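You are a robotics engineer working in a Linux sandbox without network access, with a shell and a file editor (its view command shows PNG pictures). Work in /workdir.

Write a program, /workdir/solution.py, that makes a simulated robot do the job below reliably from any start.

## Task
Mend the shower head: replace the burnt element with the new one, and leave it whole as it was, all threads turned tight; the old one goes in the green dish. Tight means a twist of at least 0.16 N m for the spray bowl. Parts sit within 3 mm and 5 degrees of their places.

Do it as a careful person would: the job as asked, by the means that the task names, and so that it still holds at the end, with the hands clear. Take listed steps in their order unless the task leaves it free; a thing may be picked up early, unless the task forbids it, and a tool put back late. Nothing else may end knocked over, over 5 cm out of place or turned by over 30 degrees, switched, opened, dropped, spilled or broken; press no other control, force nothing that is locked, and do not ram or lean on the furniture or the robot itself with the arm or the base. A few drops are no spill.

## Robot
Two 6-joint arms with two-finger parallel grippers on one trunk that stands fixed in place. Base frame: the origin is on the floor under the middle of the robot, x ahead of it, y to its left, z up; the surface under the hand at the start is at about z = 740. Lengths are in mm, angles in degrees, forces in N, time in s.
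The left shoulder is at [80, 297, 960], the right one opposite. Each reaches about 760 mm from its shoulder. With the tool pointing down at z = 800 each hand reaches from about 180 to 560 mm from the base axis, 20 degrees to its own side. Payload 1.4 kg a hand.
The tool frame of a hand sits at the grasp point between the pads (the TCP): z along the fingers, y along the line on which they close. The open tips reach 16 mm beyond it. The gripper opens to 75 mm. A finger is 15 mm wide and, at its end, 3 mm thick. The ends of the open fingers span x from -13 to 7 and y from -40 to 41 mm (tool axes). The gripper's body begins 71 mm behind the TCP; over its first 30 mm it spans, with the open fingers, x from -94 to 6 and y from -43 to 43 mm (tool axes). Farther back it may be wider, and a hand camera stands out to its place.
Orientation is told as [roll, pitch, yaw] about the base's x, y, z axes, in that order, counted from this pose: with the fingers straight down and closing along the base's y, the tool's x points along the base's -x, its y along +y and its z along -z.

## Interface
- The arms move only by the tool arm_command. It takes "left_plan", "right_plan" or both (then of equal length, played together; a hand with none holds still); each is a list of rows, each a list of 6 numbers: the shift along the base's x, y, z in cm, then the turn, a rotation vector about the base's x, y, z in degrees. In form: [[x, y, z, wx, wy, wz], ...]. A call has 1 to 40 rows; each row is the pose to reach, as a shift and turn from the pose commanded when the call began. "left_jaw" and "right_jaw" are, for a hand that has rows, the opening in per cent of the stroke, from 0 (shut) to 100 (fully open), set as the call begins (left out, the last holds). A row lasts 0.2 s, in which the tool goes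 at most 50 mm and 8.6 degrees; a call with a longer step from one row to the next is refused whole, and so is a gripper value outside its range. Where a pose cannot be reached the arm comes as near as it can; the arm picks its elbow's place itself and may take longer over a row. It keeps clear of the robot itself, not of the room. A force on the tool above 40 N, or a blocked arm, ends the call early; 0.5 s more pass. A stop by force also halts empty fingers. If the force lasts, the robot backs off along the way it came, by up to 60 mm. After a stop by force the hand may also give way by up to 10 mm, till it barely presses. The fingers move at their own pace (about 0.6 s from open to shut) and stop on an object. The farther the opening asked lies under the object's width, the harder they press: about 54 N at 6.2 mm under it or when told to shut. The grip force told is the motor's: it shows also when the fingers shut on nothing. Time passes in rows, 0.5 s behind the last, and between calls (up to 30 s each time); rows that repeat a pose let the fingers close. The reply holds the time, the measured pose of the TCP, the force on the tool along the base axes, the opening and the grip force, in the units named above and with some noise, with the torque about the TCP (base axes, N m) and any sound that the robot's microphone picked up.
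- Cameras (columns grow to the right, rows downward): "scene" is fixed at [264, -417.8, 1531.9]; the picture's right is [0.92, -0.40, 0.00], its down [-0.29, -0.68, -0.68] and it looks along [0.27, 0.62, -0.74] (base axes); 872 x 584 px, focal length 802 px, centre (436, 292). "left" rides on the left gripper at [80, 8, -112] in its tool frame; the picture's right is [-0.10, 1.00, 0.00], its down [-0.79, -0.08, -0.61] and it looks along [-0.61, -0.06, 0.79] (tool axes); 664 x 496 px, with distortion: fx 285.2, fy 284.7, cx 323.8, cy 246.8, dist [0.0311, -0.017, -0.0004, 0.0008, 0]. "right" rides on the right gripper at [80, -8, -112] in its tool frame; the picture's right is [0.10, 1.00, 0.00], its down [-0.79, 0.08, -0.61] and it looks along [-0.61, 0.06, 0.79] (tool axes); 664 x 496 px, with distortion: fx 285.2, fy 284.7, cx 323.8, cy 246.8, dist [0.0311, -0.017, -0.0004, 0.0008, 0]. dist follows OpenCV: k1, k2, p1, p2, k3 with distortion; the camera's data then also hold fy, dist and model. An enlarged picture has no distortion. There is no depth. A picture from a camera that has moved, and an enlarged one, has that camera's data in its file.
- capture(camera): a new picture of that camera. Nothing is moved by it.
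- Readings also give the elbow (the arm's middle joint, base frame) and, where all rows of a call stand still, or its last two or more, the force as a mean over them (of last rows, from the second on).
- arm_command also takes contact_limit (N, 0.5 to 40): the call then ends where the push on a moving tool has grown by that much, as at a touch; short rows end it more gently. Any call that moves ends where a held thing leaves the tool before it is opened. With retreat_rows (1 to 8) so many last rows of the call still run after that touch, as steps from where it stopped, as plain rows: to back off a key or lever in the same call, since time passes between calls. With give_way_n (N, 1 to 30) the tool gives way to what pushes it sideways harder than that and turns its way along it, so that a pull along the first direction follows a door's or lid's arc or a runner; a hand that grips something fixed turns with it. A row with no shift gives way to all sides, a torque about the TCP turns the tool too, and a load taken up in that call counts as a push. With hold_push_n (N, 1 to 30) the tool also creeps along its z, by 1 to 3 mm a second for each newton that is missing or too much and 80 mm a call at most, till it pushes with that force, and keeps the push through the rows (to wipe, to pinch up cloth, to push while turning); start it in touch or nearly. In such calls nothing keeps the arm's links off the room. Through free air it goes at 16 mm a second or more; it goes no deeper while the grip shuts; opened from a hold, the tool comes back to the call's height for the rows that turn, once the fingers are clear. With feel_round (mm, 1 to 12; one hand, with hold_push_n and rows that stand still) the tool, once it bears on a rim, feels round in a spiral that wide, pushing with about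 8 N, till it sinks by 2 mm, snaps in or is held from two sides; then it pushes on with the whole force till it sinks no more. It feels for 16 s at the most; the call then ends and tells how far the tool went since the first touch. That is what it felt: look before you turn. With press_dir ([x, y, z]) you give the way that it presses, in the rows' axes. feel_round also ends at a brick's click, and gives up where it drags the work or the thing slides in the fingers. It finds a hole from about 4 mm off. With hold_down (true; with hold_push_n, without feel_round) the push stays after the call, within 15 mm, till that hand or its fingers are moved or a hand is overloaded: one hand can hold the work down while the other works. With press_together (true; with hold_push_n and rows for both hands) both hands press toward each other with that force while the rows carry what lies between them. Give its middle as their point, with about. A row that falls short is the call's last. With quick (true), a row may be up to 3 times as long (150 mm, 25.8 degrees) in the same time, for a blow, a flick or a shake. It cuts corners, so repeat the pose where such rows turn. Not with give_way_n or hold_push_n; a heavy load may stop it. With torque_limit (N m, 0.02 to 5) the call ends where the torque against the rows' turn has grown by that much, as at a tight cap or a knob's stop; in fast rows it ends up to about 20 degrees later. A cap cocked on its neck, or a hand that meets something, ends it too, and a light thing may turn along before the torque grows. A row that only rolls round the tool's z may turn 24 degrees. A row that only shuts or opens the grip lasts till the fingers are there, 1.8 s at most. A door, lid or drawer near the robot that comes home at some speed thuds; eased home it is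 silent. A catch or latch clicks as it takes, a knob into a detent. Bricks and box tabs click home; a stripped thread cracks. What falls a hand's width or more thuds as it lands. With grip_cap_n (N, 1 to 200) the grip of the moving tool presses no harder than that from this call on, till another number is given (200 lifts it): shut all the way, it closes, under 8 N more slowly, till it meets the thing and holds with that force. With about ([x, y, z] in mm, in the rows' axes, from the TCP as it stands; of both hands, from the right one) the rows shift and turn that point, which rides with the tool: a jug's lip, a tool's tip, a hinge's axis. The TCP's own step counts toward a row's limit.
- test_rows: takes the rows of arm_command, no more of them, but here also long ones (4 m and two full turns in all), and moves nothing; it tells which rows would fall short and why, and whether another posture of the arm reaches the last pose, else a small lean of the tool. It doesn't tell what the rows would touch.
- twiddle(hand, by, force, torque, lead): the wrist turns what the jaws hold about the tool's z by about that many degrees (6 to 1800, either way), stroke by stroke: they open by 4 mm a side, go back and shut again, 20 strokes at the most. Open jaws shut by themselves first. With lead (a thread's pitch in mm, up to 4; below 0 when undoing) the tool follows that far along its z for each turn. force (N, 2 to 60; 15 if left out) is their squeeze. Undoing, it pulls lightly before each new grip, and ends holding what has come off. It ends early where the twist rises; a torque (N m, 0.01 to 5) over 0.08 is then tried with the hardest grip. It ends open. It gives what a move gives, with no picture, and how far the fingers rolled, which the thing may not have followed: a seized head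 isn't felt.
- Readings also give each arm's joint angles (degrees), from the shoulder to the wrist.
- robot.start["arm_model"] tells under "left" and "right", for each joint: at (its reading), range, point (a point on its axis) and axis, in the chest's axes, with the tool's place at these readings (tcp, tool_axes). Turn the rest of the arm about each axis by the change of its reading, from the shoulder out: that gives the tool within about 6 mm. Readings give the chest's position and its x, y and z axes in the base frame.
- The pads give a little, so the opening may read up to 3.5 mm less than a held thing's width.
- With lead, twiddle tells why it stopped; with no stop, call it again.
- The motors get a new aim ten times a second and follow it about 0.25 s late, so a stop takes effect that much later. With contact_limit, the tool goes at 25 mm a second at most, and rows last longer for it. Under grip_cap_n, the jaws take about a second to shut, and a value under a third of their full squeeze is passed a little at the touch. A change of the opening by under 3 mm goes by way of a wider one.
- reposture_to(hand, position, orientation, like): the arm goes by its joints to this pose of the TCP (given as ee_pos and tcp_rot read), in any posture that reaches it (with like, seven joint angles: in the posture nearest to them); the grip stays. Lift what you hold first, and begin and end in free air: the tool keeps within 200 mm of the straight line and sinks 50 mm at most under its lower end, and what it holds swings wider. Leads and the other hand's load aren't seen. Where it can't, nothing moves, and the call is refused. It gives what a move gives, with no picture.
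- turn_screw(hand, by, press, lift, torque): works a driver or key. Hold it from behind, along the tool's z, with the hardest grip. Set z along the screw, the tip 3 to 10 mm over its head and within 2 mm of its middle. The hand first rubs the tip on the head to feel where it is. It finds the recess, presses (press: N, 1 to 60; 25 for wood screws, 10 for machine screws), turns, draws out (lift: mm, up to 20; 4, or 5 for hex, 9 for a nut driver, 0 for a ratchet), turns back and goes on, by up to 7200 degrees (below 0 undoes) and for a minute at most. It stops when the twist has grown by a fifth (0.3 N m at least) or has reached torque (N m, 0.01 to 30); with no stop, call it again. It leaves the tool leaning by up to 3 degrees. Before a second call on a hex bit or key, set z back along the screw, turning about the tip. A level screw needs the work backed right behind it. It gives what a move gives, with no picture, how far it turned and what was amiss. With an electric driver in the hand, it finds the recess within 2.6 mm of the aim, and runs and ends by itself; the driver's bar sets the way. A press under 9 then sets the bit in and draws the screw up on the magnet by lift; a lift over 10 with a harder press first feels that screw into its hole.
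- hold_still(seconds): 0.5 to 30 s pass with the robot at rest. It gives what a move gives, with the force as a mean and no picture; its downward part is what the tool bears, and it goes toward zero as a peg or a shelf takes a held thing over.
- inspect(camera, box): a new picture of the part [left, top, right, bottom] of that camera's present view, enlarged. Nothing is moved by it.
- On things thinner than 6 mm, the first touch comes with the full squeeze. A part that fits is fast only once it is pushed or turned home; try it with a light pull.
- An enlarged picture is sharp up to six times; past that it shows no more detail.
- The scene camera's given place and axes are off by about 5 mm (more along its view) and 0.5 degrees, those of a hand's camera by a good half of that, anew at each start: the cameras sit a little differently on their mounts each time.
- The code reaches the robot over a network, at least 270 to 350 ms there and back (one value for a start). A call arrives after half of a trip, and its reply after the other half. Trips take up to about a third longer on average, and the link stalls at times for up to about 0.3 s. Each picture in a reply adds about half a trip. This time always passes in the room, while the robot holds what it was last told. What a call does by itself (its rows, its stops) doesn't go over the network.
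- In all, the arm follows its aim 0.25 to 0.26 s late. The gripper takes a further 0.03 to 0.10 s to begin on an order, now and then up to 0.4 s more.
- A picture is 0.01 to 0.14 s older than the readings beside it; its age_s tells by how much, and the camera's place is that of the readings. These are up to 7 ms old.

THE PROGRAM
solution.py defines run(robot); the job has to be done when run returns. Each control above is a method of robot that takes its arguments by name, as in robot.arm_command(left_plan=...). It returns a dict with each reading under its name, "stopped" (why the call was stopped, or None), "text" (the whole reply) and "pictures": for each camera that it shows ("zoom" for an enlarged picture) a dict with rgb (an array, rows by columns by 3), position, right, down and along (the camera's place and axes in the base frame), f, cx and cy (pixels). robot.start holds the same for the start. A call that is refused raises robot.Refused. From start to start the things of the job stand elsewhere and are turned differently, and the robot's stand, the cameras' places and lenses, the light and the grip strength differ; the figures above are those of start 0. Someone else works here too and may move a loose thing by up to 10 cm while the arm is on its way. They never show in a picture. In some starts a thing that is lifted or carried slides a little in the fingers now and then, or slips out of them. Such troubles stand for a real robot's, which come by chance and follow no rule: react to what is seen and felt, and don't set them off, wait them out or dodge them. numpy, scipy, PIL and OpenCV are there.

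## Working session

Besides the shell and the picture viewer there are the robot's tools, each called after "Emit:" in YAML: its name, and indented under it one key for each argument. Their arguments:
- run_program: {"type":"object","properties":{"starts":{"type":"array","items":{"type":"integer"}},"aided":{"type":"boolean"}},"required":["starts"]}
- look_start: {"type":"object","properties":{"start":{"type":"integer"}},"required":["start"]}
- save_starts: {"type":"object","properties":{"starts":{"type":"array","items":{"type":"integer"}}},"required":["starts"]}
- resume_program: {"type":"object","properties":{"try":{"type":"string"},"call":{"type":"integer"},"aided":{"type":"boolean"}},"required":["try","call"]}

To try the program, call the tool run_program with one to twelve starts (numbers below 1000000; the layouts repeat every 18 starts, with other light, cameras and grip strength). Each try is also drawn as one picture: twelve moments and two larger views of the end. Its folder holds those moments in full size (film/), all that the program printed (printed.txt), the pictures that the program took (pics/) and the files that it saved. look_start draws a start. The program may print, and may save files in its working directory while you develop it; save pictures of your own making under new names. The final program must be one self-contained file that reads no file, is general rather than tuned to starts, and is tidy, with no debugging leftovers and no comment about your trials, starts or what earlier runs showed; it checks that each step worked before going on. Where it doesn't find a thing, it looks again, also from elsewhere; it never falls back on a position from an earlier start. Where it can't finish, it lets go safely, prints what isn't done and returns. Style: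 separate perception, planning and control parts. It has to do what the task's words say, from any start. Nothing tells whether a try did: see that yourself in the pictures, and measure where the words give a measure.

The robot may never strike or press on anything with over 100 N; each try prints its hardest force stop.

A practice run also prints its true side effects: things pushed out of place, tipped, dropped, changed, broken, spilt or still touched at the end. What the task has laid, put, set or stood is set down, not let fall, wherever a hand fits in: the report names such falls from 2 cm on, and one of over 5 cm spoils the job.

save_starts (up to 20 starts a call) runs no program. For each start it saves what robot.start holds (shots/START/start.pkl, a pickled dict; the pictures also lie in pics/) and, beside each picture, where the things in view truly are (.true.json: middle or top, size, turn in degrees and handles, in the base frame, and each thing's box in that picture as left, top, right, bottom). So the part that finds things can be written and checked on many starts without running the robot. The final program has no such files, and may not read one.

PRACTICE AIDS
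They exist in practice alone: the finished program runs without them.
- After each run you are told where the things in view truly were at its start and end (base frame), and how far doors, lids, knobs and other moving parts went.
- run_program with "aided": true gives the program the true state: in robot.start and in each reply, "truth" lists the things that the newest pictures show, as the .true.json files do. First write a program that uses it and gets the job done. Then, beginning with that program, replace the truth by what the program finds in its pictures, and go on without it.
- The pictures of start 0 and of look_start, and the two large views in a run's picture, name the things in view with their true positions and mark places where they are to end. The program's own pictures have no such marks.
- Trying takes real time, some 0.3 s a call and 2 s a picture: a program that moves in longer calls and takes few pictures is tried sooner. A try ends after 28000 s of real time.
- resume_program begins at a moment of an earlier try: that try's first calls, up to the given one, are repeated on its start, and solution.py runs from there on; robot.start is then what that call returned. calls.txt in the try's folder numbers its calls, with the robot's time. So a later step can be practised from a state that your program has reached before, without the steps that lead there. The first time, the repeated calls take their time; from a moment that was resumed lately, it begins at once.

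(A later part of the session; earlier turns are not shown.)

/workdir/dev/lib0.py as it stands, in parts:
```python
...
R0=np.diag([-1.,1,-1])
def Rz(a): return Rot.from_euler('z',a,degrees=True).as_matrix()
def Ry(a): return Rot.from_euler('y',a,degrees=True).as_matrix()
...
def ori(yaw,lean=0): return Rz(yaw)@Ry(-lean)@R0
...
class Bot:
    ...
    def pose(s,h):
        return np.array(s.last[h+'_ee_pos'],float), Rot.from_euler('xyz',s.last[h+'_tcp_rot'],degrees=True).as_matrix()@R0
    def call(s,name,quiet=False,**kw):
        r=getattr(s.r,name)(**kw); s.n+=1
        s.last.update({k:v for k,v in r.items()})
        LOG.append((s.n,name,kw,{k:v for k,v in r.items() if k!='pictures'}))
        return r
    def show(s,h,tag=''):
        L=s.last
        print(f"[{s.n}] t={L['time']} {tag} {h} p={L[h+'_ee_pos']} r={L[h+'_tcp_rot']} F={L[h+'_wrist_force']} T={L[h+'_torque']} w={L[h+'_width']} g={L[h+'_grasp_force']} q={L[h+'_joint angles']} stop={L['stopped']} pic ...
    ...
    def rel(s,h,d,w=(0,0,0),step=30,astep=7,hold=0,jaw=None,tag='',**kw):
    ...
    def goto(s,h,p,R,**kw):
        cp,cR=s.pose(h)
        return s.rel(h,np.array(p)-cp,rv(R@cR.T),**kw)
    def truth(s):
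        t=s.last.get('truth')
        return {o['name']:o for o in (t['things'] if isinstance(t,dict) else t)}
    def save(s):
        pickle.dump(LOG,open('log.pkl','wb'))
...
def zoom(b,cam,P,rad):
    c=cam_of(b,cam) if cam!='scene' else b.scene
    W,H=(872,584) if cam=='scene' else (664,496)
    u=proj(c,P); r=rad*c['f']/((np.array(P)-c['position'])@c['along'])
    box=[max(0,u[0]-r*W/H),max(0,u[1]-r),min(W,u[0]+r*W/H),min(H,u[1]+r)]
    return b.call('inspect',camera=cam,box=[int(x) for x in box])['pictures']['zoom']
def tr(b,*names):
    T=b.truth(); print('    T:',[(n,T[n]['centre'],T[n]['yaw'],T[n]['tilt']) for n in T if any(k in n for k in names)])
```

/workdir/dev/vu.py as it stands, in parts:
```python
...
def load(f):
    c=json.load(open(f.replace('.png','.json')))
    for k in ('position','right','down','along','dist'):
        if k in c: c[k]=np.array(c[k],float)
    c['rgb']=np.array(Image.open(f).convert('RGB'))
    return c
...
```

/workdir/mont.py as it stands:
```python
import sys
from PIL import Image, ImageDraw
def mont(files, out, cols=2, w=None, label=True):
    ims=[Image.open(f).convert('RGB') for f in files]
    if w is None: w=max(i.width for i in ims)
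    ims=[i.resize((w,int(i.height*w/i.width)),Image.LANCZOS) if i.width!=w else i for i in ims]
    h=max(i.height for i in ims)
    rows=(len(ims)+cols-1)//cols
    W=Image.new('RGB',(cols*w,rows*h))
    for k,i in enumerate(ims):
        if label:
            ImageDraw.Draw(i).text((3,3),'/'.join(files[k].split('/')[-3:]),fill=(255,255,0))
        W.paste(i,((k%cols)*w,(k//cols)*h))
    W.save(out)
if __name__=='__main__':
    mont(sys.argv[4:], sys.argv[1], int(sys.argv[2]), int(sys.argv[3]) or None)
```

View /workdir/pics/m.png

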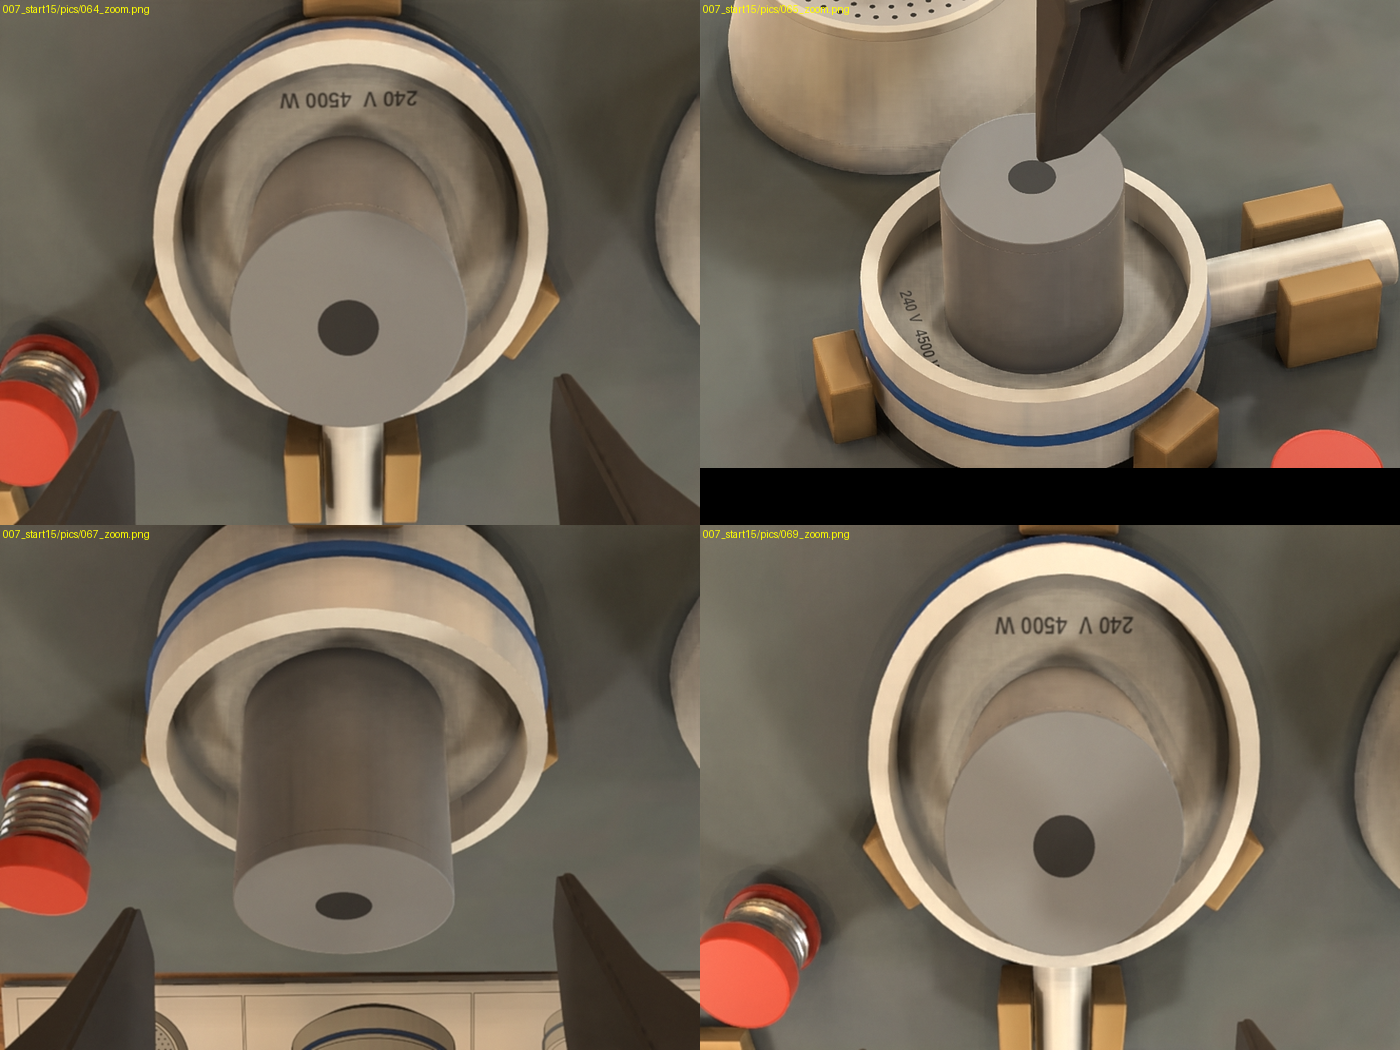

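```bash
cd /workdir; cat > dev/e5.py <<'EOF'
def run(robot):
    b=Bot(robot); h='left'
    b.scene=b.call('capture',camera='scene')['pictures']['scene']
    C=[475,190,800]
    b.goto(h,[475,190,865],ori(0),hold=1)
    b.goto(h,[475,190,830],ori(0),hold=1,step=10)
    b.rel(h,[0,0,0],hold=5,jaw=0,grip_cap_n=25)
    zoom(b,h,C,70); tr(b,'chamber','housing')
    for i in range(3):
        b.rel(h,[0,0,6],step=3,hold=2); zoom(b,'scene',C,70); tr(b,'chamber','housing','burnt')
    T=b.truth()
    if T['shower housing']['centre'][2]<778:
        b.rel(h,[0,0,50],step=10)
        b.goto(h,[395,280,895],ori(0),hold=1)
        b.goto(h,[395,280,810],ori(0),hold=1)
        b.rel(h,[0,0,-20],step=3,contact_limit=5,tag='touch')
        b.rel(h,[0,0,0],hold=3,jaw=100)
        b.rel(h,[0,0,80])
        b.goto(h,[475,190,870],ori(0),hold=1)
        zoom(b,h,C,70); print(b.truth().get('burnt element')); zoom(b,'scene',C,70)
        b.goto(h,[440,190,860],ori(0,30),hold=1)
        zoom(b,h,C,70)
        tr(b,'chamber','housing','burnt')
    b.save()
EOF
cat dev/lib0.py dev/e5.py > solution.py
```

```text
(no output)
```

Emit:
resume_program:
  try: "007_start15"
  call: 58
  aided: true

```text
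start 15: the program ran to its end; ended at 310 s after 22 calls; force stops 0; side effects: none; picture: runs/008_start15/film.png
truly, at the start (base frame, mm): new element middle [532.0, 87.0, 776.0], turned 104.0 degrees; spray bowl middle [475.0, 190.0, 824.0], turned -90.0 degrees; scrap dish top [475.0, -75.0, 756.0], turned -90.0 degrees; shower housing middle [507.0, 190.0, 774.0], turned -90.0 degrees; green dish middle [475.0, -75.0, 763.0], turned -90.0 degrees; shower work board middle [535.0, 190.0, 761.0], turned -90.0 degrees
truly, at the end (base frame, mm): heating chamber middle [395.0, 281.0, 780.0], turned -90.0 degrees; new element middle [532.0, 87.0, 776.0], turned 104.0 degrees; spray bowl middle [470.0, 340.0, 788.0], turned 87.0 degrees; burnt element middle [476.0, 189.0, 808.0], turned -89.0 degrees; scrap dish top [475.0, -75.0, 756.0], turned -90.0 degrees; shower housing middle [507.0, 190.0, 774.0], turned -89.0 degrees; shower work board middle [535.0, 190.0, 761.0], turned -90.0 degrees; green dish middle [475.0, -75.0, 763.0], turned -90.0 degrees; shower leaflet middle [830.0, 196.0, 873.0], turned -89.0 degrees
e pics=[]
    T: [('heating chamber', [476.0, 188.0, 817.0], -90.0, 0), ('shower housing', [507.0, 190.0, 774.0], -89.0, 0)]
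[10] t=293.7  left p=[477.1, 188.7, 847.5] r=[-0.2, -0.5, -0.3] F=[2.3, 0.1, -2.2] T=[-0.03, -0.03, -0.02] w=52.7 g=24.0 q=[13.5, 50.3, 0.0, 62.7, 66.4, 89.9, 13.3] stop=None pics=[]
    T: [('heating chamber', [476.0, 188.0, 822.0], -90.0, 0), ('shower housing', [507.0, 190.0, 774.0], -89.0, 0)]
[12] t=296.0  left p=[479.2, 188.4, 897.1] r=[-0.3, -1.0, -0.3] F=[0.8, -0.2, -1.1] T=[-0.03, -0.03, -0.03] w=52.7 g=24.6 q=[13.5, 49.3, 0.0, 53.1, 76.6, 89.9, 13.2] stop=None pics=[]
[13] t=298.0  left p=[391.4, 278.8, 896.9] r=[0.1, 1.0, 0.2] F=[3.7, -0.5, -0.1] T=[0.02, 0.02, 0.02] w=52.7 g=23.4 q=[3.2, 25.9, 0.0, 91.9, 63.2, 90.0, 3.4] stop=None pics=[]
[14] t=299.5  left p=[397.0, 281.7, 814.0] r=[0.0, -0.4, 0.1] F=[0.2, -0.8, 0.5] T=[0.03, 0.0, -0.02] w=52.7 g=24.1 q=[2.7, 32.6, 0.0, 101.6, 45.4, 90.0, 2.9] stop=None pics=[]
[15] t=301.6 touch left p=[395.3, 281.6, 803.2] r=[-0.2, -0.4, -0.1] F=[1.9, -0.3, 4.1] T=[-0.03, -0.11, 0.02] w=52.7 g=23.7 q=[2.7, 33.6, 0.0, 102.9, 43.1, 89.8, 2.6] stop=stopped in row 6 (left hand): the force on the tool changed by as much as was asked; the commanded pose now lies on the row's line, as far along as the tool got pics=[]
    > stopped in row 6 (left hand): the force on the tool changed by as much as was asked; the commanded pose now lies on the row's line, as far along as the tool got
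[16] t=303.4  left p=[395.0, 281.5, 802.5] r=[-0.2, -0.5, -0.1] F=[1.8, 0.0, -0.2] T=[0.02, 0.04, 0.02] w=74.9 g=0.0 q=[2.7, 33.5, 0.0, 103.2, 42.8, 89.8, 2.6] stop=None pics=[]
[17] t=304.8  left p=[399.2, 281.2, 879.4] r=[-0.3, -1.7, -0.1] F=[-0.3, -0.1, -1.9] T=[0.03, -0.06, 0.02] w=74.9 g=0.0 q=[2.7, 26.0, 0.0, 95.3, 56.9, 89.8, 2.6] stop=None pics=[]
[18] t=306.6  left p=[476.0, 187.6, 875.4] r=[-0.3, 0.2, -0.8] F=[-5.1, 0.9, -0.4] T=[-0.03, -0.02, -0.02] w=74.9 g=0.0 q=[13.7, 50.0, 0.0, 56.9, 73.2, 89.7, 12.9] stop=None pics=[]
{'name': 'burnt element', 'centre': [476.0, 189.0, 808.0], 'size': [32.0, 32.0, 49.0], 'yaw': -89.0, 'tilt': 0, 'foot_top_z': [783.0, 832.0]}
[21] t=309.4  left p=[433.1, 192.7, 855.8] r=[0.1, -28.1, 0.2] F=[3.1, -0.6, -0.5] T=[-0.01, 0.04, -0.03] w=74.9 g=0.1 q=[17.9, 17.0, 0.0, 116.0, 20.2, 98.5, 16.1] stop=None pics=[]
    T: [('heating chamber', [395.0, 281.0, 780.0], -90.0, 0), ('burnt element', [476.0, 189.0, 808.0], -89.0, 0), ('shower housing', [507.0, 190.0, 774.0], -89.0, 0)]
```

```bash
cd /workdir; R=runs/008_start15; tail -1 $R/calls.txt; cut -c1-170 $R/printed.txt | head -9; python3 mont.py pics/m.png 2 700 $(ls $R/pics/*zoom.png | tail -4)
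```

```text
80 309.7 s inspect
[2] t=282.9  left p=[472.1, 192.2, 861.3] r=[0.4, 1.3, 0.2] F=[6.1, -1.1, -0.6] T=[0.03, 0.01, -0.01] w=75.1 g=0.0 q=[13.3, 50.4, 0.0, 59.7, 71.2, 90.1, 13.5] stop=None p
[3] t=284.7  left p=[475.8, 188.8, 834.6] r=[-0.3, -0.7, -0.1] F=[0.9, 0.0, 1.4] T=[0.02, 0.05, 0.02] w=75.1 g=0.0 q=[13.6, 50.5, 0.0, 65.3, 63.5, 89.9, 13.4] stop=None p
[4] t=287.7  left p=[476.9, 188.9, 834.2] r=[-0.3, -0.7, -0.3] F=[-5.0, 1.5, 0.1] T=[0.02, -0.02, 0.03] w=52.7 g=23.6 q=[13.5, 50.7, 0.0, 65.1, 63.5, 89.9, 13.3] stop=Non
    T: [('heating chamber', [476.0, 189.0, 810.0], -90.0, 0), ('shower housing', [507.0, 190.0, 774.0], -89.0, 0)]
[6] t=289.7  left p=[477.0, 188.6, 837.0] r=[-0.3, -0.7, -0.3] F=[-2.2, 0.5, -1.3] T=[-0.02, -0.02, 0.0] w=52.7 g=24.1 q=[13.6, 50.6, 0.0, 64.5, 64.2, 89.9, 13.3] stop=No
    T: [('heating chamber', [476.0, 189.0, 813.0], -90.0, 0), ('shower housing', [507.0, 190.0, 774.0], -89.0, 0)]
[8] t=291.7  left p=[477.2, 189.1, 841.5] r=[-0.3, -0.6, -0.2] F=[-0.1, 0.2, -2.0] T=[0.02, -0.04, -0.01] w=52.7 g=24.1 q=[13.5, 50.5, 0.0, 63.6, 65.2, 89.9, 13.3] stop=N
    T: [('heating chamber', [476.0, 188.0, 817.0], -90.0, 0), ('shower housing', [507.0, 190.0, 774.0], -89.0, 0)]
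[10] t=293.7  left p=[477.1, 188.7, 847.5] r=[-0.2, -0.5, -0.3] F=[2.3, 0.1, -2.2] T=[-0.03, -0.03, -0.02] w=52.7 g=24.0 q=[13.5, 50.3, 0.0, 62.7, 66.4, 89.9, 13.3] stop=
```

View /workdir/pics/m.png

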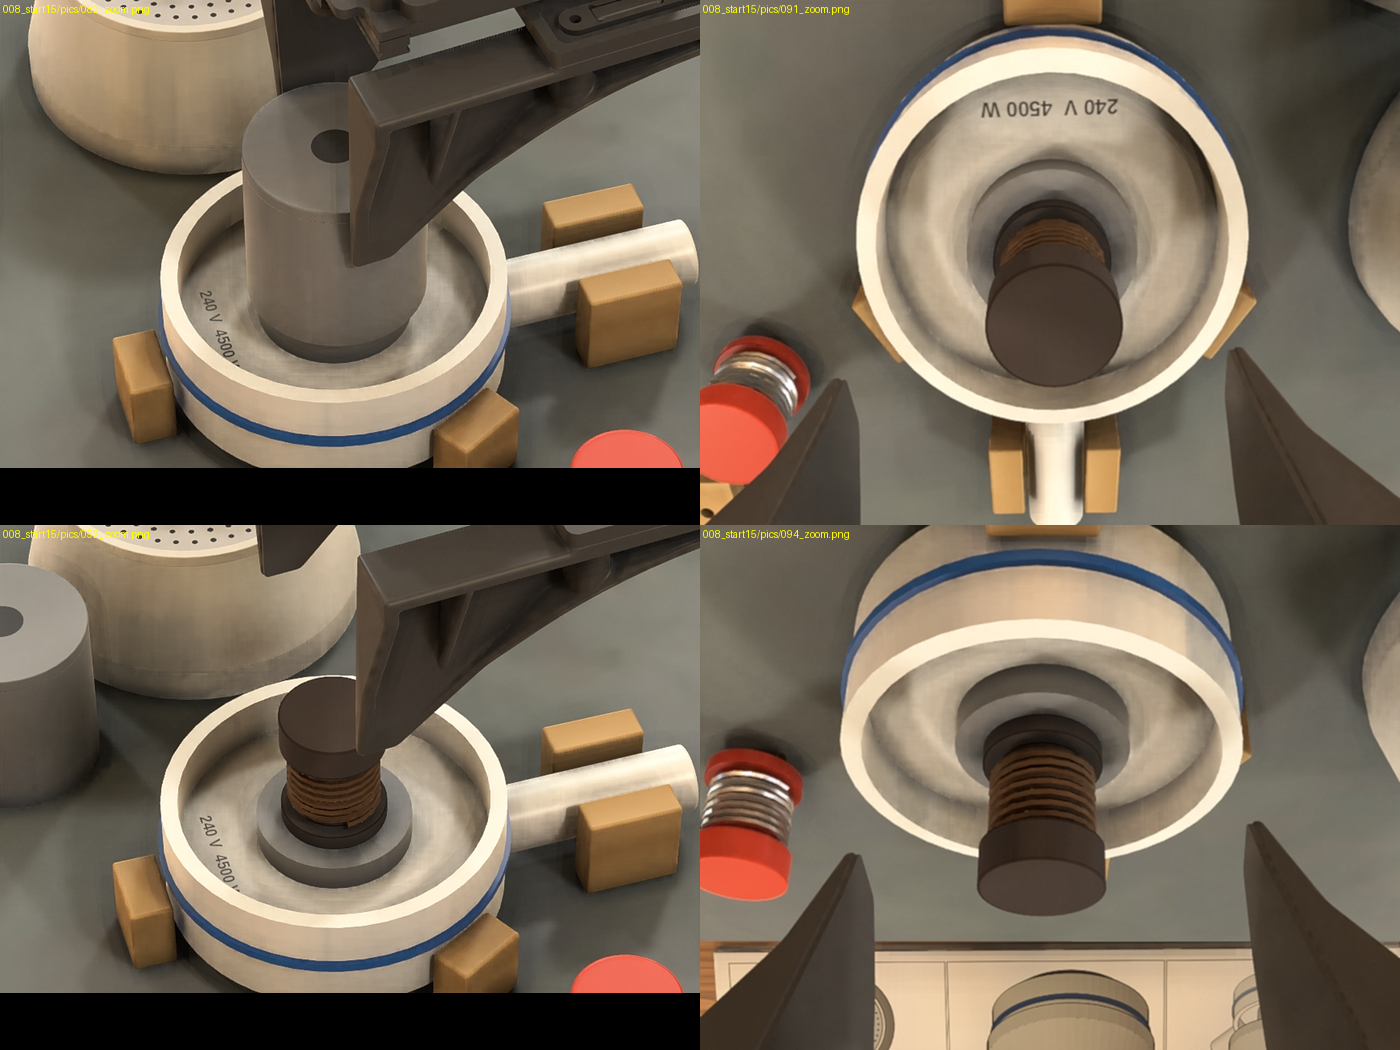

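```bash
cd /workdir; cat > dev/e6.py <<'EOF'
def run(robot):
    b=Bot(robot); h='left'
    b.scene=b.call('capture',camera='scene')['pictures']['scene']
    C=[475,190,800]
    b.goto(h,[475,190,865],ori(0),hold=1,jaw=65)
    b.goto(h,[475,190,833],ori(0),hold=1,step=10)
    b.goto(h,[476,189,829],ori(0),hold=1,step=10)
    b.rel(h,[0,0,0],hold=5,jaw=0,grip_cap_n=45)
    zoom(b,h,C,70); tr(b,'burnt','housing')
    for i in range(4):
        b.rel(h,[0,0,5],step=3,hold=2); zoom(b,'scene',C,70); tr(b,'housing','burnt')
    b.save()
EOF
cat dev/lib0.py dev/e6.py > solution.py
```

```text
(no output)
```

Emit:
resume_program:
  try: "008_start15"
  call: 80
  aided: true

```text
start 15: the program ran to its end; ended at 326 s after 14 calls; force stops 0; side effects: shower burnt is still touched; picture: runs/009_start15/film.png
truly, at the start (base frame, mm): new element middle [532.0, 87.0, 776.0], turned 104.0 degrees; spray bowl middle [475.0, 190.0, 824.0], turned -90.0 degrees; scrap dish top [475.0, -75.0, 756.0], turned -90.0 degrees; shower housing middle [507.0, 190.0, 774.0], turned -90.0 degrees; green dish middle [475.0, -75.0, 763.0], turned -90.0 degrees; shower work board middle [535.0, 190.0, 761.0], turned -90.0 degrees
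truly, at the end (base frame, mm): heating chamber middle [395.0, 282.0, 780.0], turned -90.0 degrees; new element middle [532.0, 87.0, 776.0], turned 104.0 degrees; spray bowl middle [470.0, 340.0, 788.0], turned 87.0 degrees; burnt element middle [476.0, 189.0, 817.0], turned -89.0 degrees; scrap dish top [475.0, -75.0, 756.0], turned -90.0 degrees; shower housing middle [507.0, 190.0, 784.0], turned -89.0 degrees; shower work board middle [535.0, 190.0, 761.0], turned -90.0 degrees; green dish middle [475.0, -75.0, 763.0], turned -90.0 degrees; shower leaflet middle [830.0, 196.0, 873.0], turned -89.0 degrees
[2] t=312.6  left p=[479.3, 190.0, 867.3] r=[0.4, -1.6, 1.0] F=[0.6, -0.2, 0.3] T=[0.02, -0.04, 0.0] w=48.9 g=0.1 q=[13.6, 48.8, 0.0, 60.7, 69.0, 90.8, 14.6] stop=None pics=[]
[3] t=314.4  left p=[472.2, 190.5, 834.4] r=[0.3, 0.7, -0.1] F=[-5.0, 1.5, 0.4] T=[0.05, 0.02, 0.02] w=48.9 g=0.0 q=[13.5, 51.1, 0.0, 64.5, 65.2, 90.1, 13.4] stop=None pics=[]
[4] t=315.6  left p=[476.2, 189.0, 829.8] r=[-0.1, -0.1, -0.2] F=[-1.8, 0.4, 0.9] T=[0.04, -0.01, 0.05] w=48.9 g=0.0 q=[13.5, 51.4, 0.0, 64.8, 63.6, 89.9, 13.4] stop=None pics=[]
[5] t=317.8  left p=[475.7, 190.0, 829.2] r=[0.1, 0.1, -0.4] F=[-5.4, 1.2, 0.5] T=[0.0, -0.1, -0.06] w=30.6 g=49.8 q=[13.5, 51.6, 0.0, 64.6, 63.9, 90.1, 13.1] stop=None pics=[]
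    T: [('burnt element', [476.0, 189.0, 808.0], -89.0, 0), ('shower housing', [507.0, 190.0, 774.0], -89.0, 0)]
[7] t=319.8  left p=[476.1, 190.2, 830.0] r=[0.1, 0.1, -0.4] F=[5.6, -0.3, 0.9] T=[-0.02, -0.11, 0.01] w=30.6 g=49.8 q=[13.5, 51.7, 0.0, 64.3, 64.2, 90.0, 13.0] stop=None pics=[]
    T: [('burnt element', [476.0, 189.0, 808.0], -89.0, 0), ('shower housing', [507.0, 190.0, 775.0], -89.0, 0)]
[9] t=321.8  left p=[476.0, 190.3, 833.4] r=[0.1, 0.2, -0.5] F=[-2.7, 0.2, -4.7] T=[0.06, 0.06, 0.01] w=30.6 g=50.2 q=[13.5, 51.7, 0.0, 63.5, 65.0, 90.0, 13.0] stop=None pics=[]
    T: [('burnt element', [476.0, 189.0, 811.0], -89.0, 0), ('shower housing', [507.0, 190.0, 777.0], -89.0, 0)]
[11] t=323.9  left p=[476.2, 189.9, 835.6] r=[0.1, 0.3, -0.5] F=[1.2, -0.1, -5.5] T=[-0.01, 0.02, -0.01] w=30.6 g=50.5 q=[13.5, 51.5, 0.0, 63.3, 65.4, 90.0, 13.0] stop=None pics=[]
    T: [('burnt element', [476.0, 189.0, 812.0], -89.0, 0), ('shower housing', [507.0, 190.0, 779.0], -89.0, 0)]
[13] t=325.9  left p=[476.1, 190.0, 840.5] r=[0.1, 0.2, -0.5] F=[0.4, 0.9, -5.0] T=[0.02, 0.02, -0.01] w=30.6 g=49.9 q=[13.5, 51.3, 0.0, 62.7, 66.3, 90.0, 13.0] stop=None pics=[]
    T: [('burnt element', [476.0, 189.0, 817.0], -89.0, 0), ('shower housing', [507.0, 190.0, 784.0], -89.0, 0)]
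```

```bash
cd /workdir; cat > dev/ik.py <<'EOF'
def ori(yaw,lean=0,roll=0): return Rz(yaw)@Ry(-lean)@R0@Rz(roll)
def ik(side,p,R):
    """returns slack of reach (mm), wrist pitch, wrist yaw, roll (deg), joint points"""
    base=np.array([60,300. if side=='left' else -300.,960])
    W=np.asarray(p)+R@[-43.9,0,-166.3]
    az=np.arctan2(W[1]-base[1],W[0]-base[0]); u=np.array([np.cos(az),np.sin(az),0]); v=np.array([-u[1],u[0],0])
    z=R[:,2]; yawj=np.degrees(np.arcsin(z@v)); d=z-(z@v)*v; d/=np.linalg.norm(d)
    P=W-73.7*d; S=base+20*u; L=np.linalg.norm(P-S)
    slack=516.2-L; Lc=min(L,516.1)
    el=np.arctan2(P[2]-S[2],(P-S)@u)
    a1=np.arccos((264**2+Lc**2-252.2**2)/(2*264*Lc)); a2=np.arccos((252.2**2+Lc**2-264**2)/(2*252.2*Lc))
    pitch=np.degrees(el-a2-np.arctan2(d[2],d@u))-14.15
    y0=v-(v@z)*z; y0/=np.linalg.norm(y0); roll=np.degrees(np.arctan2(np.cross(y0,R[:,1])@z,y0@R[:,1]))
    E=S+264*(np.cos(el+a1)*u+[0,0,np.sin(el+a1)])
    return slack,pitch,yawj,roll,(S,E,P,W)
EOF
cat > /tmp/a.py <<'EOF'
exec(open('/workdir/dev/lib0.py').read()); exec(open('/workdir/dev/ik.py').read())
for run in ('008_start15','006_start15'):
  L=pickle.load(open(f'/workdir/runs/{run}/log.pkl','rb'))
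  for n,name,kw,r in L[::4]:
    if name=='arm_command':
        for h in ('left',):
            R=Rot.from_euler('xyz',r[h+'_tcp_rot'],degrees=True).as_matrix()@R0
            o=ik(h,r[h+'_ee_pos'],R); print(np.array(o[:4]),r[h+'_joint angles'],o[4][1],r[h+'_elbow'])
def ok(h,p,R):
    s,pi,ya,ro,_=ik(h,p,R); return s>4 and abs(pi)<85 and abs(ya)<80 and abs(ro)<114
for h,xy,z in [('left',(525,40),870),('left',(525,40),830),('left',(525,90),870),('left',(525,140),870),('left',(525,240),870),('left',(579,16),797),('left',(610,122),797),('left',(560,0),797),('left',(433,-92),797),('left',(525,-225),785),('left',(516,-159),785)]:
    print(h,xy,z)
    for lean in (0,10,20,30,40,50,60):
        print('  ',lean,'\t',''.join(('|' if yaw%90==0 else '')+('#' if ok(h,[*xy,z],ori(yaw,lean)) else '.') for yaw in range(-180,180,5)))
EOF
python3 /tmp/a.py
```

```text
[115.36  62.78   0.04  -3.43] [3.2, 25.9, 0.0, 91.9, 63.2, 90.0, 3.4] [ 195.24  292.37 1197.41] [195.4, 290.5, 1196.1]
[125.31  56.47  -0.22  -2.62] [2.7, 26.0, 0.0, 95.3, 56.9, 89.8, 2.6] [ 195.91  293.53 1197.12] [195.3, 291.7, 1199.6]
[192.3   19.64   8.51 -16.09] [17.9, 17.0, 0.0, 116.0, 20.2, 98.5, 16.1] [ 152.56  270.1  1212.44] [151.5, 272.2, 1214.8]
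[41.04 70.71 -0.59 22.76] [16.9, 49.2, 0.0, 59.8, 71.1, 89.4, -22.7] [ 270.5   235.89 1132.27] [269.7, 235.2, 1129.5]
[ 76.93  64.27  -0.93 -86.87] [8.9, 39.4, 0.0, 77.2, 64.7, 89.1, 86.8] [ 245.48  270.99 1163.87] [246.7, 270.3, 1164.3]
[48.19 68.99 -0.36 41.61] [18.8, 46.9, 0.0, 63.7, 69.4, 89.7, -41.6] [ 261.69  231.38 1140.09] [260.4, 232.9, 1137.8]
left (525, 40) 870
   0 	 |..................|..................|..................|..................
   10 	 |..................|..................|..................|..................
   20 	 |..................|..################|#####.............|..................
   30 	 |................##|##################|#########.........|..................
   40 	 |...............###|##################|##########........|..................
   50 	 |...............###|##################|##########........|..................
   60 	 |...............###|##################|##########........|..................
left (525, 40) 830
   0 	 |.......##.........|..................|................##|..................
   10 	 |..................|..................|..................|..................
   20 	 |.................#|##################|#########.........|..................
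   30 	 |...............###|##################|##########........|..................
   40 	 |...............###|##################|###########.......|..................
   50 	 |...............###|##################|###########.......|..................
   60 	 |...............###|##################|##########........|..................
left (525, 90) 870
   0 	 |........#####.....|..................|..............####|#.................
   10 	 |..................|..................|..................|..................
   20 	 |...............###|##################|#############.....|..................
   30 	 |...............###|##################|#############.....|..................
   40 	 |...............###|##################|#############.....|..................
   50 	 |...............###|##################|############......|..................
   60 	 |...............###|##################|############......|..................
left (525, 140) 870
   0 	 |.........#########|#.................|...........#######|##................
   10 	 |..........########|##################|##################|##................
   20 	 |.............#####|##################|#################.|..................
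   30 	 |..............####|##################|###############...|..................
   40 	 |...............###|##################|##############....|..................
   50 	 |................##|##################|##############....|..................
   60 	 |................##|##################|#############.....|..................
left (525, 240) 870
   0 	 |...........#######|############......|....##############|#####.............
   10 	 |............######|##################|##################|####..............
   20 	 |.............#####|##################|##################|###...............
   30 	 |...............###|##################|##################|#.................
   40 	 |................##|##################|##################|..................
   50 	 |.................#|##################|#################.|..................
   60 	 |..................|##################|################..|..................
left (579, 16) 797
   0 	 |..................|..................|..................|..................
   10 	 |..................|..................|..................|..................
   20 	 |..................|..................|..................|..................
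   30 	 |..................|.....#############|##................|..................
   40 	 |..................|.#################|######............|..................
   50 	 |..................|##################|#######...........|..................
   60 	 |.................#|##################|########..........|..................
left (610, 122) 797
   0 	 |..................|..................|..................|..................
   10 	 |..................|..................|..................|..................
   20 	 |..................|..................|..................|..................
   30 	 |..................|.....#############|#######...........|..................
   40 	 |..................|..################|##########........|..................
   50 	 |..................|.#################|##########........|..................
   60 	 |..................|.#################|###########.......|..................
left (560, 0) 797
   0 	 |..................|..................|..................|..................
   10 	 |..................|..................|..................|..................
   20 	 |..................|..................|..................|..................
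   30 	 |..................|...###############|####..............|..................
   40 	 |..................|##################|######............|..................
   50 	 |.................#|##################|########..........|..................
   60 	 |.................#|##################|########..........|..................
left (433, -92) 797
   0 	 |....#.............|..................|..............#...|..................
   10 	 |..................|..................|..................|..................
   20 	 |..............####|##################|#####.............|..................
   30 	 |............######|##################|#######...........|..................
   40 	 |...........#######|##################|#######...........|..................
   50 	 |...........#######|##################|#######...........|..................
   60 	 |............######|##################|#######...........|..................
left (525, -225) 785
   0 	 |..................|..................|..................|..................
   10 	 |..................|..................|..................|..................
   20 	 |..................|..................|..................|..................
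   30 	 |..................|..................|..................|..................
   40 	 |..................|..................|..................|..................
   50 	 |..................|..................|..................|..................
   60 	 |..................|....##########....|..................|..................
left (516, -159) 785
   0 	 |..................|..................|..................|..................
   10 	 |..................|..................|..................|..................
   20 	 |..................|..................|..................|..................
   30 	 |..................|..................|..................|..................
   40 	 |..................|......#######.....|..................|..................
   50 	 |..................|.#################|..................|..................
   60 	 |.................#|##################|##................|..................
```

```bash
cd /workdir; cat dev/ik.py >> dev/lib0.py; cat > dev/e7.py <<'EOF'
def run(robot):
    b=Bot(robot); h='left'; g='right'
    b.scene=b.call('capture',camera='scene')['pictures']['scene']
    C=np.array([475,190,800.])
    b.goto(h,[465,190,865],ori(-45,30),hold=1,jaw=65)
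    b.goto(h,[475,190,845],ori(-45,30),hold=1,step=10)
    b.goto(h,[476,189,827],ori(-45,30),hold=1,step=10)
    b.rel(h,[0,0,0],hold=5,jaw=0,grip_cap_n=45)
    zoom(b,h,C,70); tr(b,'burnt','housing')
    Rr=ori(55,50,90); u=Rz(55)@[1,0,0]
    tip=np.array([475,190,797.])-38*u
    P=tip-16*Rr[:,2]
    b.goto(g,P-80*u+[0,0,70],Rr,jaw=0,hold=1)
    b.call('capture',camera=g)
    b.goto(g,P+[0,0,15],Rr,hold=1)
    b.goto(g,P+[0,0,12],Rr,hold=1)
    zoom(b,g,C,70)
    b.rel(g,[0,0,-25],step=3,contact_limit=5,tag='touch')
    b.rel(g,[0,0,0],hold=8,hold_push_n=15,press_dir=[0,0,-1],hold_down=True)
    zoom(b,g,C,70); zoom(b,'scene',C,90); tr(b,'housing','burnt')
    for i in range(5):
        b.rel(h,[0,0,6],step=3,hold=2); b.show(g); zoom(b,g,C,70); tr(b,'housing','burnt')
    b.call('capture',camera='scene')
    b.save()
EOF
cat dev/lib0.py dev/e7.py > solution.py
```

```text
(no output)
```

Emit:
resume_program:
  try: "008_start15"
  call: 80
  aided: true

```text
start 15: the program ran to its end; ended at 342 s after 26 calls; force stops 0; side effects: shower burnt is still touched; shower housing is still touched; picture: runs/010_start15/film.png
truly, at the start (base frame, mm): new element middle [532.0, 87.0, 776.0], turned 104.0 degrees; spray bowl middle [475.0, 190.0, 824.0], turned -90.0 degrees; scrap dish top [475.0, -75.0, 756.0], turned -90.0 degrees; shower housing middle [507.0, 190.0, 774.0], turned -90.0 degrees; green dish middle [475.0, -75.0, 763.0], turned -90.0 degrees; shower work board middle [535.0, 190.0, 761.0], turned -90.0 degrees
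truly, at the end (base frame, mm): heating chamber middle [395.0, 282.0, 780.0], turned -90.0 degrees; new element middle [532.0, 87.0, 776.0], turned 104.0 degrees; spray bowl middle [470.0, 340.0, 788.0], turned 87.0 degrees; burnt element middle [476.0, 189.0, 834.0], turned -90.0 degrees; scrap dish top [475.0, -75.0, 756.0], turned -90.0 degrees; shower housing middle [508.0, 190.0, 774.0], turned -90.0 degrees; shower work board middle [535.0, 190.0, 761.0], turned -90.0 degrees; green dish middle [475.0, -75.0, 763.0], turned -90.0 degrees; shower leaflet middle [830.0, 196.0, 873.0], turned -89.0 degrees
-89.0, 0), ('shower housing', [507.0, 190.0, 775.0], -89.0, 0)]
[16] t=332.9  left p=[479.0, 189.7, 830.1] r=[0.7, -30.4, -45.5] F=[2.9, -0.7, -7.3] T=[-0.06, -0.01, -0.07] w=30.6 g=50.1 q=[11.6, 28.1, 0.0, 106.8, 18.7, 74.2, -30.1] stop=None pics=[]
[16] t=332.9  right p=[454.0, 166.5, 805.9] r=[56.8, 0.9, -34.1] F=[-6.4, -7.7, 15.7] T=[-0.28, -0.16, -0.14] w=0.1 g=34.8 q=[42.6, 55.0, 0.0, 92.1, -23.1, 78.4, 83.4] stop=None pics=[]
    T: [('burnt element', [476.0, 190.0, 808.0], -89.0, 0), ('shower housing', [508.0, 190.0, 775.0], -89.0, 0)]
[18] t=334.9  left p=[478.0, 190.5, 837.4] r=[0.6, -30.1, -45.5] F=[1.1, -0.4, -2.2] T=[0.03, -0.01, 0.0] w=30.6 g=50.2 q=[11.5, 27.3, 0.0, 106.0, 20.6, 74.2, -30.1] stop=None pics=[]
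    > heard: pop
[18] t=334.9  right p=[454.4, 167.4, 805.6] r=[57.2, 0.9, -34.0] F=[-4.1, -6.6, 14.9] T=[-0.3, -0.13, -0.13] w=0.1 g=34.2 q=[42.7, 55.3, 0.0, 92.1, -23.9, 78.3, 83.4] stop=None pics=[]
    T: [('burnt element', [475.0, 190.0, 816.0], -89.0, 0), ('shower housing', [508.0, 190.0, 774.0], -90.0, 0)]
[20] t=336.9  left p=[478.2, 189.9, 843.8] r=[0.6, -30.1, -45.6] F=[0.9, -0.4, -1.6] T=[0.03, -0.03, -0.03] w=30.6 g=50.4 q=[11.6, 26.7, 0.0, 105.4, 21.9, 74.2, -30.1] stop=None pics=[]
[20] t=336.9  right p=[454.7, 168.1, 805.5] r=[57.5, 0.9, -33.9] F=[-6.7, -7.6, 15.4] T=[-0.28, -0.15, -0.19] w=0.1 g=33.9 q=[42.7, 55.5, 0.0, 92.1, -24.4, 78.2, 83.5] stop=None pics=[]
    T: [('burnt element', [475.0, 190.0, 822.0], -90.0, 0), ('shower housing', [508.0, 190.0, 774.0], -90.0, 0)]
[22] t=338.9  left p=[478.9, 189.8, 849.2] r=[0.6, -30.1, -45.6] F=[-0.2, -0.3, -2.6] T=[0.0, -0.04, -0.01] w=30.6 g=50.4 q=[11.6, 26.3, 0.0, 104.7, 23.0, 74.2, -30.1] stop=None pics=[]
[22] t=338.9  right p=[454.8, 168.2, 805.5] r=[57.6, 0.9, -33.9] F=[-5.4, -7.0, 15.2] T=[-0.33, -0.12, -0.17] w=0.1 g=34.2 q=[42.7, 55.6, 0.0, 92.1, -24.4, 78.2, 83.5] stop=None pics=[]
    T: [('burnt element', [476.0, 190.0, 828.0], -90.0, 0), ('shower housing', [508.0, 190.0, 774.0], -90.0, 0)]
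[24] t=340.9  left p=[478.9, 190.0, 855.4] r=[0.6, -30.2, -45.5] F=[0.2, 1.1, -2.8] T=[0.0, 0.0, -0.01] w=30.6 g=50.0 q=[11.5, 25.6, 0.0, 104.0, 24.3, 74.2, -30.2] stop=None pics=[]
[24] t=340.9  right p=[454.8, 168.2, 805.5] r=[57.6, 0.9, -33.9] F=[-5.9, -7.1, 15.6] T=[-0.26, -0.11, -0.13] w=0.1 g=34.3 q=[42.7, 55.6, 0.0, 92.1, -24.4, 78.2, 83.5] stop=None pics=[]
    T: [('burnt element', [476.0, 189.0, 834.0], -90.0, 0), ('shower housing', [508.0, 190.0, 774.0], -90.0, 0)]
```

```bash
cd /workdir; R=runs/010_start15; tail -1 $R/calls.txt; cut -c1-200 $R/printed.txt | head -16; F=($(ls $R/pics/*.png | tail -11)); echo ${F[@]}; python3 mont.py pics/m.png 3 600 ${F[0]} ${F[2]} ${F[3]} ${F[4]} ${F[9]} ${F[10]}
```

```text
106 341.6 s capture
[2] t=313.0  left p=[469.1, 190.6, 867.6] r=[0.3, -31.3, -44.2] F=[-2.7, 0.3, -0.8] T=[0.0, -0.04, 0.0] w=48.9 g=0.1 q=[11.5, 21.9, 0.0, 106.8, 24.1, 74.0, -28.7] stop=None pics=[]
[3] t=314.6  left p=[470.5, 190.4, 843.4] r=[-0.9, -29.0, -44.4] F=[-3.5, 0.8, 0.7] T=[0.04, 0.05, 0.03] w=48.9 g=0.0 q=[11.5, 26.3, 0.0, 105.7, 23.5, 74.0, -29.6] stop=None pics=[]
[4] t=316.0  left p=[476.7, 188.7, 828.9] r=[0.0, -30.1, -44.9] F=[0.0, 0.1, 1.4] T=[0.03, 0.02, 0.06] w=48.9 g=0.0 q=[11.6, 28.2, 0.0, 106.9, 19.0, 74.0, -29.6] stop=None pics=[]
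[5] t=318.2  left p=[478.2, 189.3, 828.8] r=[0.5, -30.3, -45.3] F=[-1.1, 0.6, 1.5] T=[-0.05, 0.03, -0.03] w=30.6 g=49.8 q=[11.6, 28.3, 0.0, 106.9, 18.7, 74.2, -29.9] stop=None pics=[]
    T: [('burnt element', [476.0, 189.0, 808.0], -89.0, 0), ('shower housing', [507.0, 190.0, 775.0], -89.0, 0)]
[7] t=322.2  right p=[399.1, 80.8, 877.0] r=[49.4, 0.0, -34.2] F=[-1.2, -0.8, 1.6] T=[-0.05, 0.05, 0.03] w=0.1 g=34.4 q=[39.6, 27.9, 0.0, 114.8, -11.0, 77.7, 79.3] stop=None pics=[]
[9] t=324.4  right p=[446.9, 149.7, 826.0] r=[50.9, -0.3, -35.0] F=[-2.6, -3.6, 0.7] T=[0.03, 0.0, 0.04] w=0.1 g=34.6 q=[42.5, 48.5, 0.0, 93.6, -12.4, 80.5, 81.8] stop=None pics=[]
[10] t=325.6  right p=[447.4, 151.3, 820.6] r=[50.5, 0.1, -35.4] F=[-3.5, -3.0, 0.6] T=[0.07, -0.06, 0.06] w=0.1 g=34.6 q=[42.6, 49.5, 0.0, 92.9, -12.2, 80.7, 82.3] stop=None pics=[]
[12] t=327.9 touch right p=[448.3, 153.7, 815.8] r=[51.3, 0.4, -35.4] F=[0.1, -0.3, -0.9] T=[0.07, 0.02, 0.06] w=0.1 g=34.6 q=[42.7, 50.6, 0.0, 92.8, -14.1, 80.5, 82.8] stop=stopped in row 5 (right ha
    > stopped in row 5 (right hand): the force on the tool changed by as much as was asked; the commanded pose now lies on the row's line, as far along as the tool got
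[13] t=330.4  right p=[452.6, 163.3, 807.5] r=[55.5, 0.8, -34.5] F=[-5.5, -5.6, 12.7] T=[-0.22, -0.08, -0.05] w=0.1 g=34.2 q=[42.6, 54.1, 0.0, 92.4, -21.3, 79.0, 83.3] stop=None pics=[]
    T: [('burnt element', [476.0, 189.0, 808.0], -89.0, 0), ('shower housing', [507.0, 190.0, 775.0], -89.0, 0)]
[16] t=332.9  left p=[479.0, 189.7, 830.1] r=[0.7, -30.4, -45.5] F=[2.9, -0.7, -7.3] T=[-0.06, -0.01, -0.07] w=30.6 g=50.1 q=[11.6, 28.1, 0.0, 106.8, 18.7, 74.2, -30.1] stop=None pics=[]
[16] t=332.9  right p=[454.0, 166.5, 805.9] r=[56.8, 0.9, -34.1] F=[-6.4, -7.7, 15.7] T=[-0.28, -0.16, -0.14] w=0.1 g=34.8 q=[42.6, 55.0, 0.0, 92.1, -23.1, 78.4, 83.4] stop=None pics=[]
    T: [('burnt element', [476.0, 190.0, 808.0], -89.0, 0), ('shower housing', [508.0, 190.0, 775.0], -89.0, 0)]
[18] t=334.9  left p=[478.0, 190.5, 837.4] r=[0.6, -30.1, -45.5] F=[1.1, -0.4, -2.2] T=[0.03, -0.01, 0.0] w=30.6 g=50.2 q=[11.5, 27.3, 0.0, 106.0, 20.6, 74.2, -30.1] stop=None pics=[]
runs/010_start15/pics/103_zoom.png runs/010_start15/pics/105_right.png runs/010_start15/pics/108_zoom.png runs/010_start15/pics/112_zoom.png runs/010_start15/pics/113_zoom.png runs/010_start15/pics/115_zoom.png runs/010_start15/pics/117_zoom.png runs/010_start15/pics/119_zoom.png runs/010_start15/pics/121_zoom.png runs/010_start15/pics/123_zoom.png runs/010_start15/pics/124_scene.png
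```

View /workdir/pics/m.png

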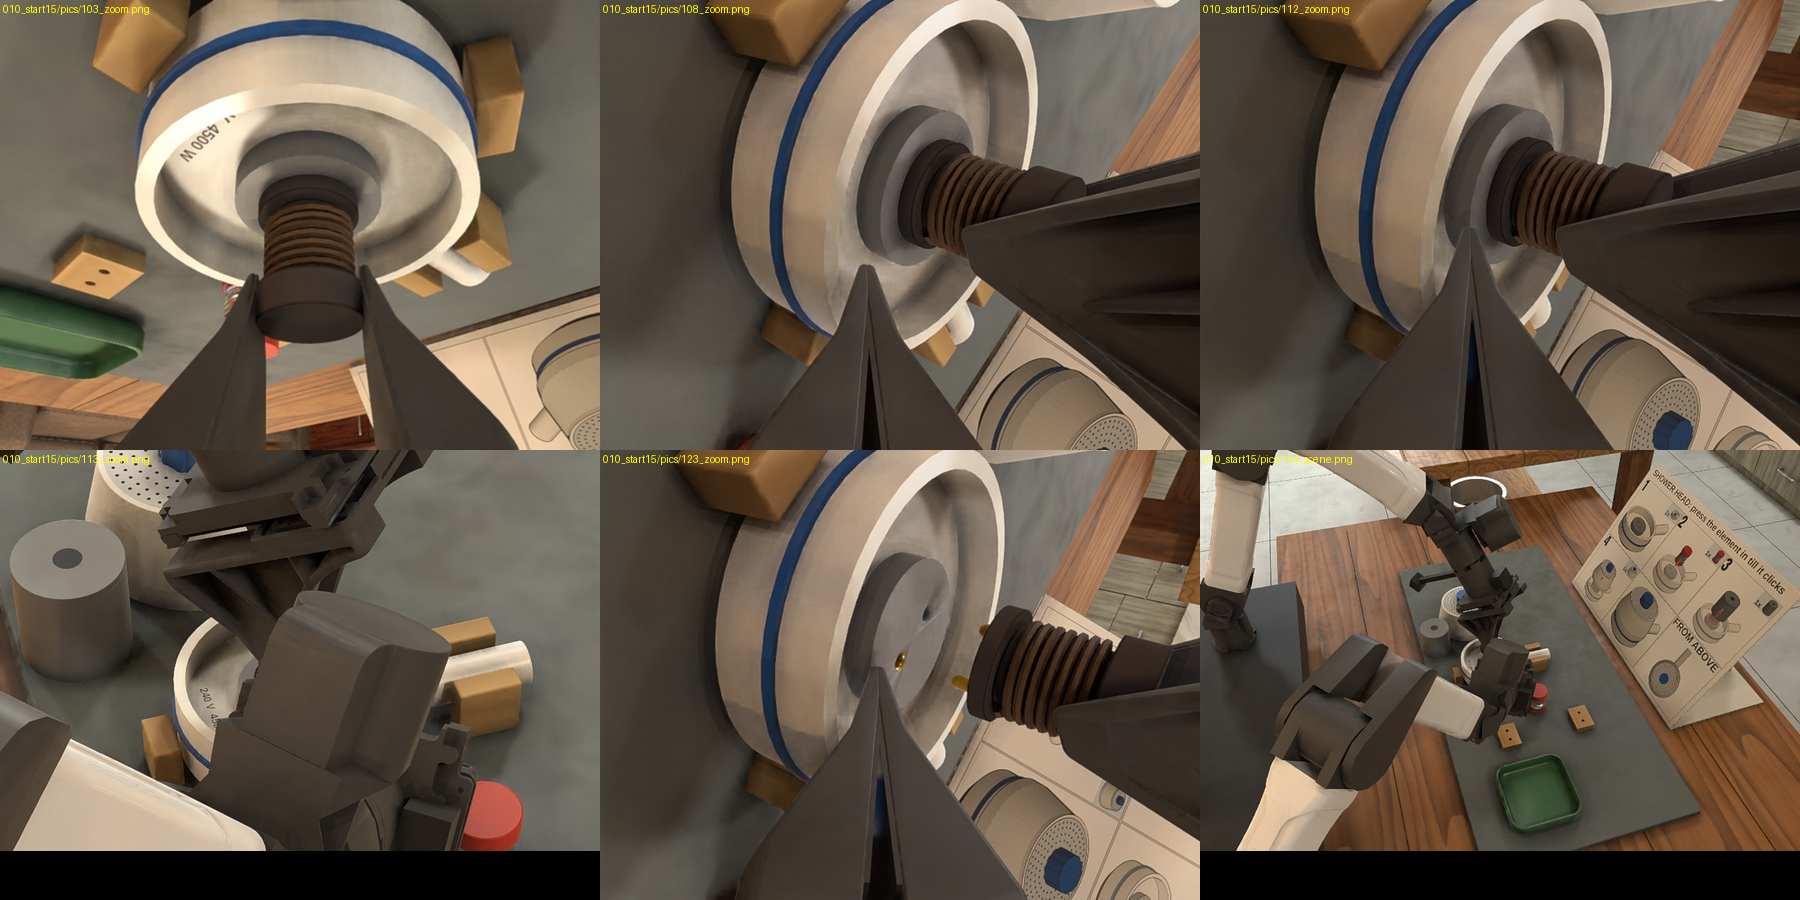

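```bash
cd /workdir; cat >> dev/lib0.py <<'EOF'
def cam_pose(h,eye,at,up=(0,0,1),spin=0):
    """tool pose that puts the hand camera at eye, looking at `at`"""
    s=1 if h=='left' else -1
    a=np.array([-0.61,-0.06*s,0.79]);r=np.array([-0.10*s,1,0]);a/=np.linalg.norm(a);r-=a*(a@r);r/=np.linalg.norm(r)
    Ct=np.stack([r,np.cross(a,r),a],1)
    A=np.array(at,float)-eye;A/=np.linalg.norm(A); Rr=np.cross(up,A);Rr/=np.linalg.norm(Rr)
    Cw=np.stack([Rr,np.cross(A,Rr),A],1)@Rz(spin)
    R=Cw@Ct.T
    return np.array(eye)-R@[80,8*s,-112],R
EOF
cat > dev/e8.py <<'EOF'
def run(robot):
    b=Bot(robot); h='left'; g='right'
    b.scene=b.call('capture',camera='scene')['pictures']['scene']
    C=np.array([475,190,792.])
    b.rel(g,[-10,-14,30],step=10)
    b.rel(h,[-20,0,60])
    zoom(b,h,b.pose(h)[0]-[0,0,25],35)
    zoom(b,g,C,28)
    b.rel(g,[-50,-70,20])
    # right camera looks up at the element
    b.goto(g,[400,40,900],ori(50,70),hold=1)
    E=b.pose(h)[0]-[0,0,42]
    b.call('capture',camera=g)
    zoom(b,g,E,25); tr(b,'burnt')
    b.rel(h,[0,0,40],hold=1);E=b.pose(h)[0]-[0,0,42]
    zoom(b,g,E,25); tr(b,'burnt')
    b.rel(h,[0,0,0],[0,0,50],hold=1);E=b.pose(h)[0]-[0,0,42]
    zoom(b,g,E,25); tr(b,'burnt')
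    b.goto(g,[300,-200,950],ori(0,20))
    b.goto(h,[540,190,900],ori(0,0),hold=1)
    zoom(b,h,C,28);tr(b,'hous')
    b.save()
EOF
cat dev/lib0.py dev/e8.py > solution.py
```

```text
(no output)
```

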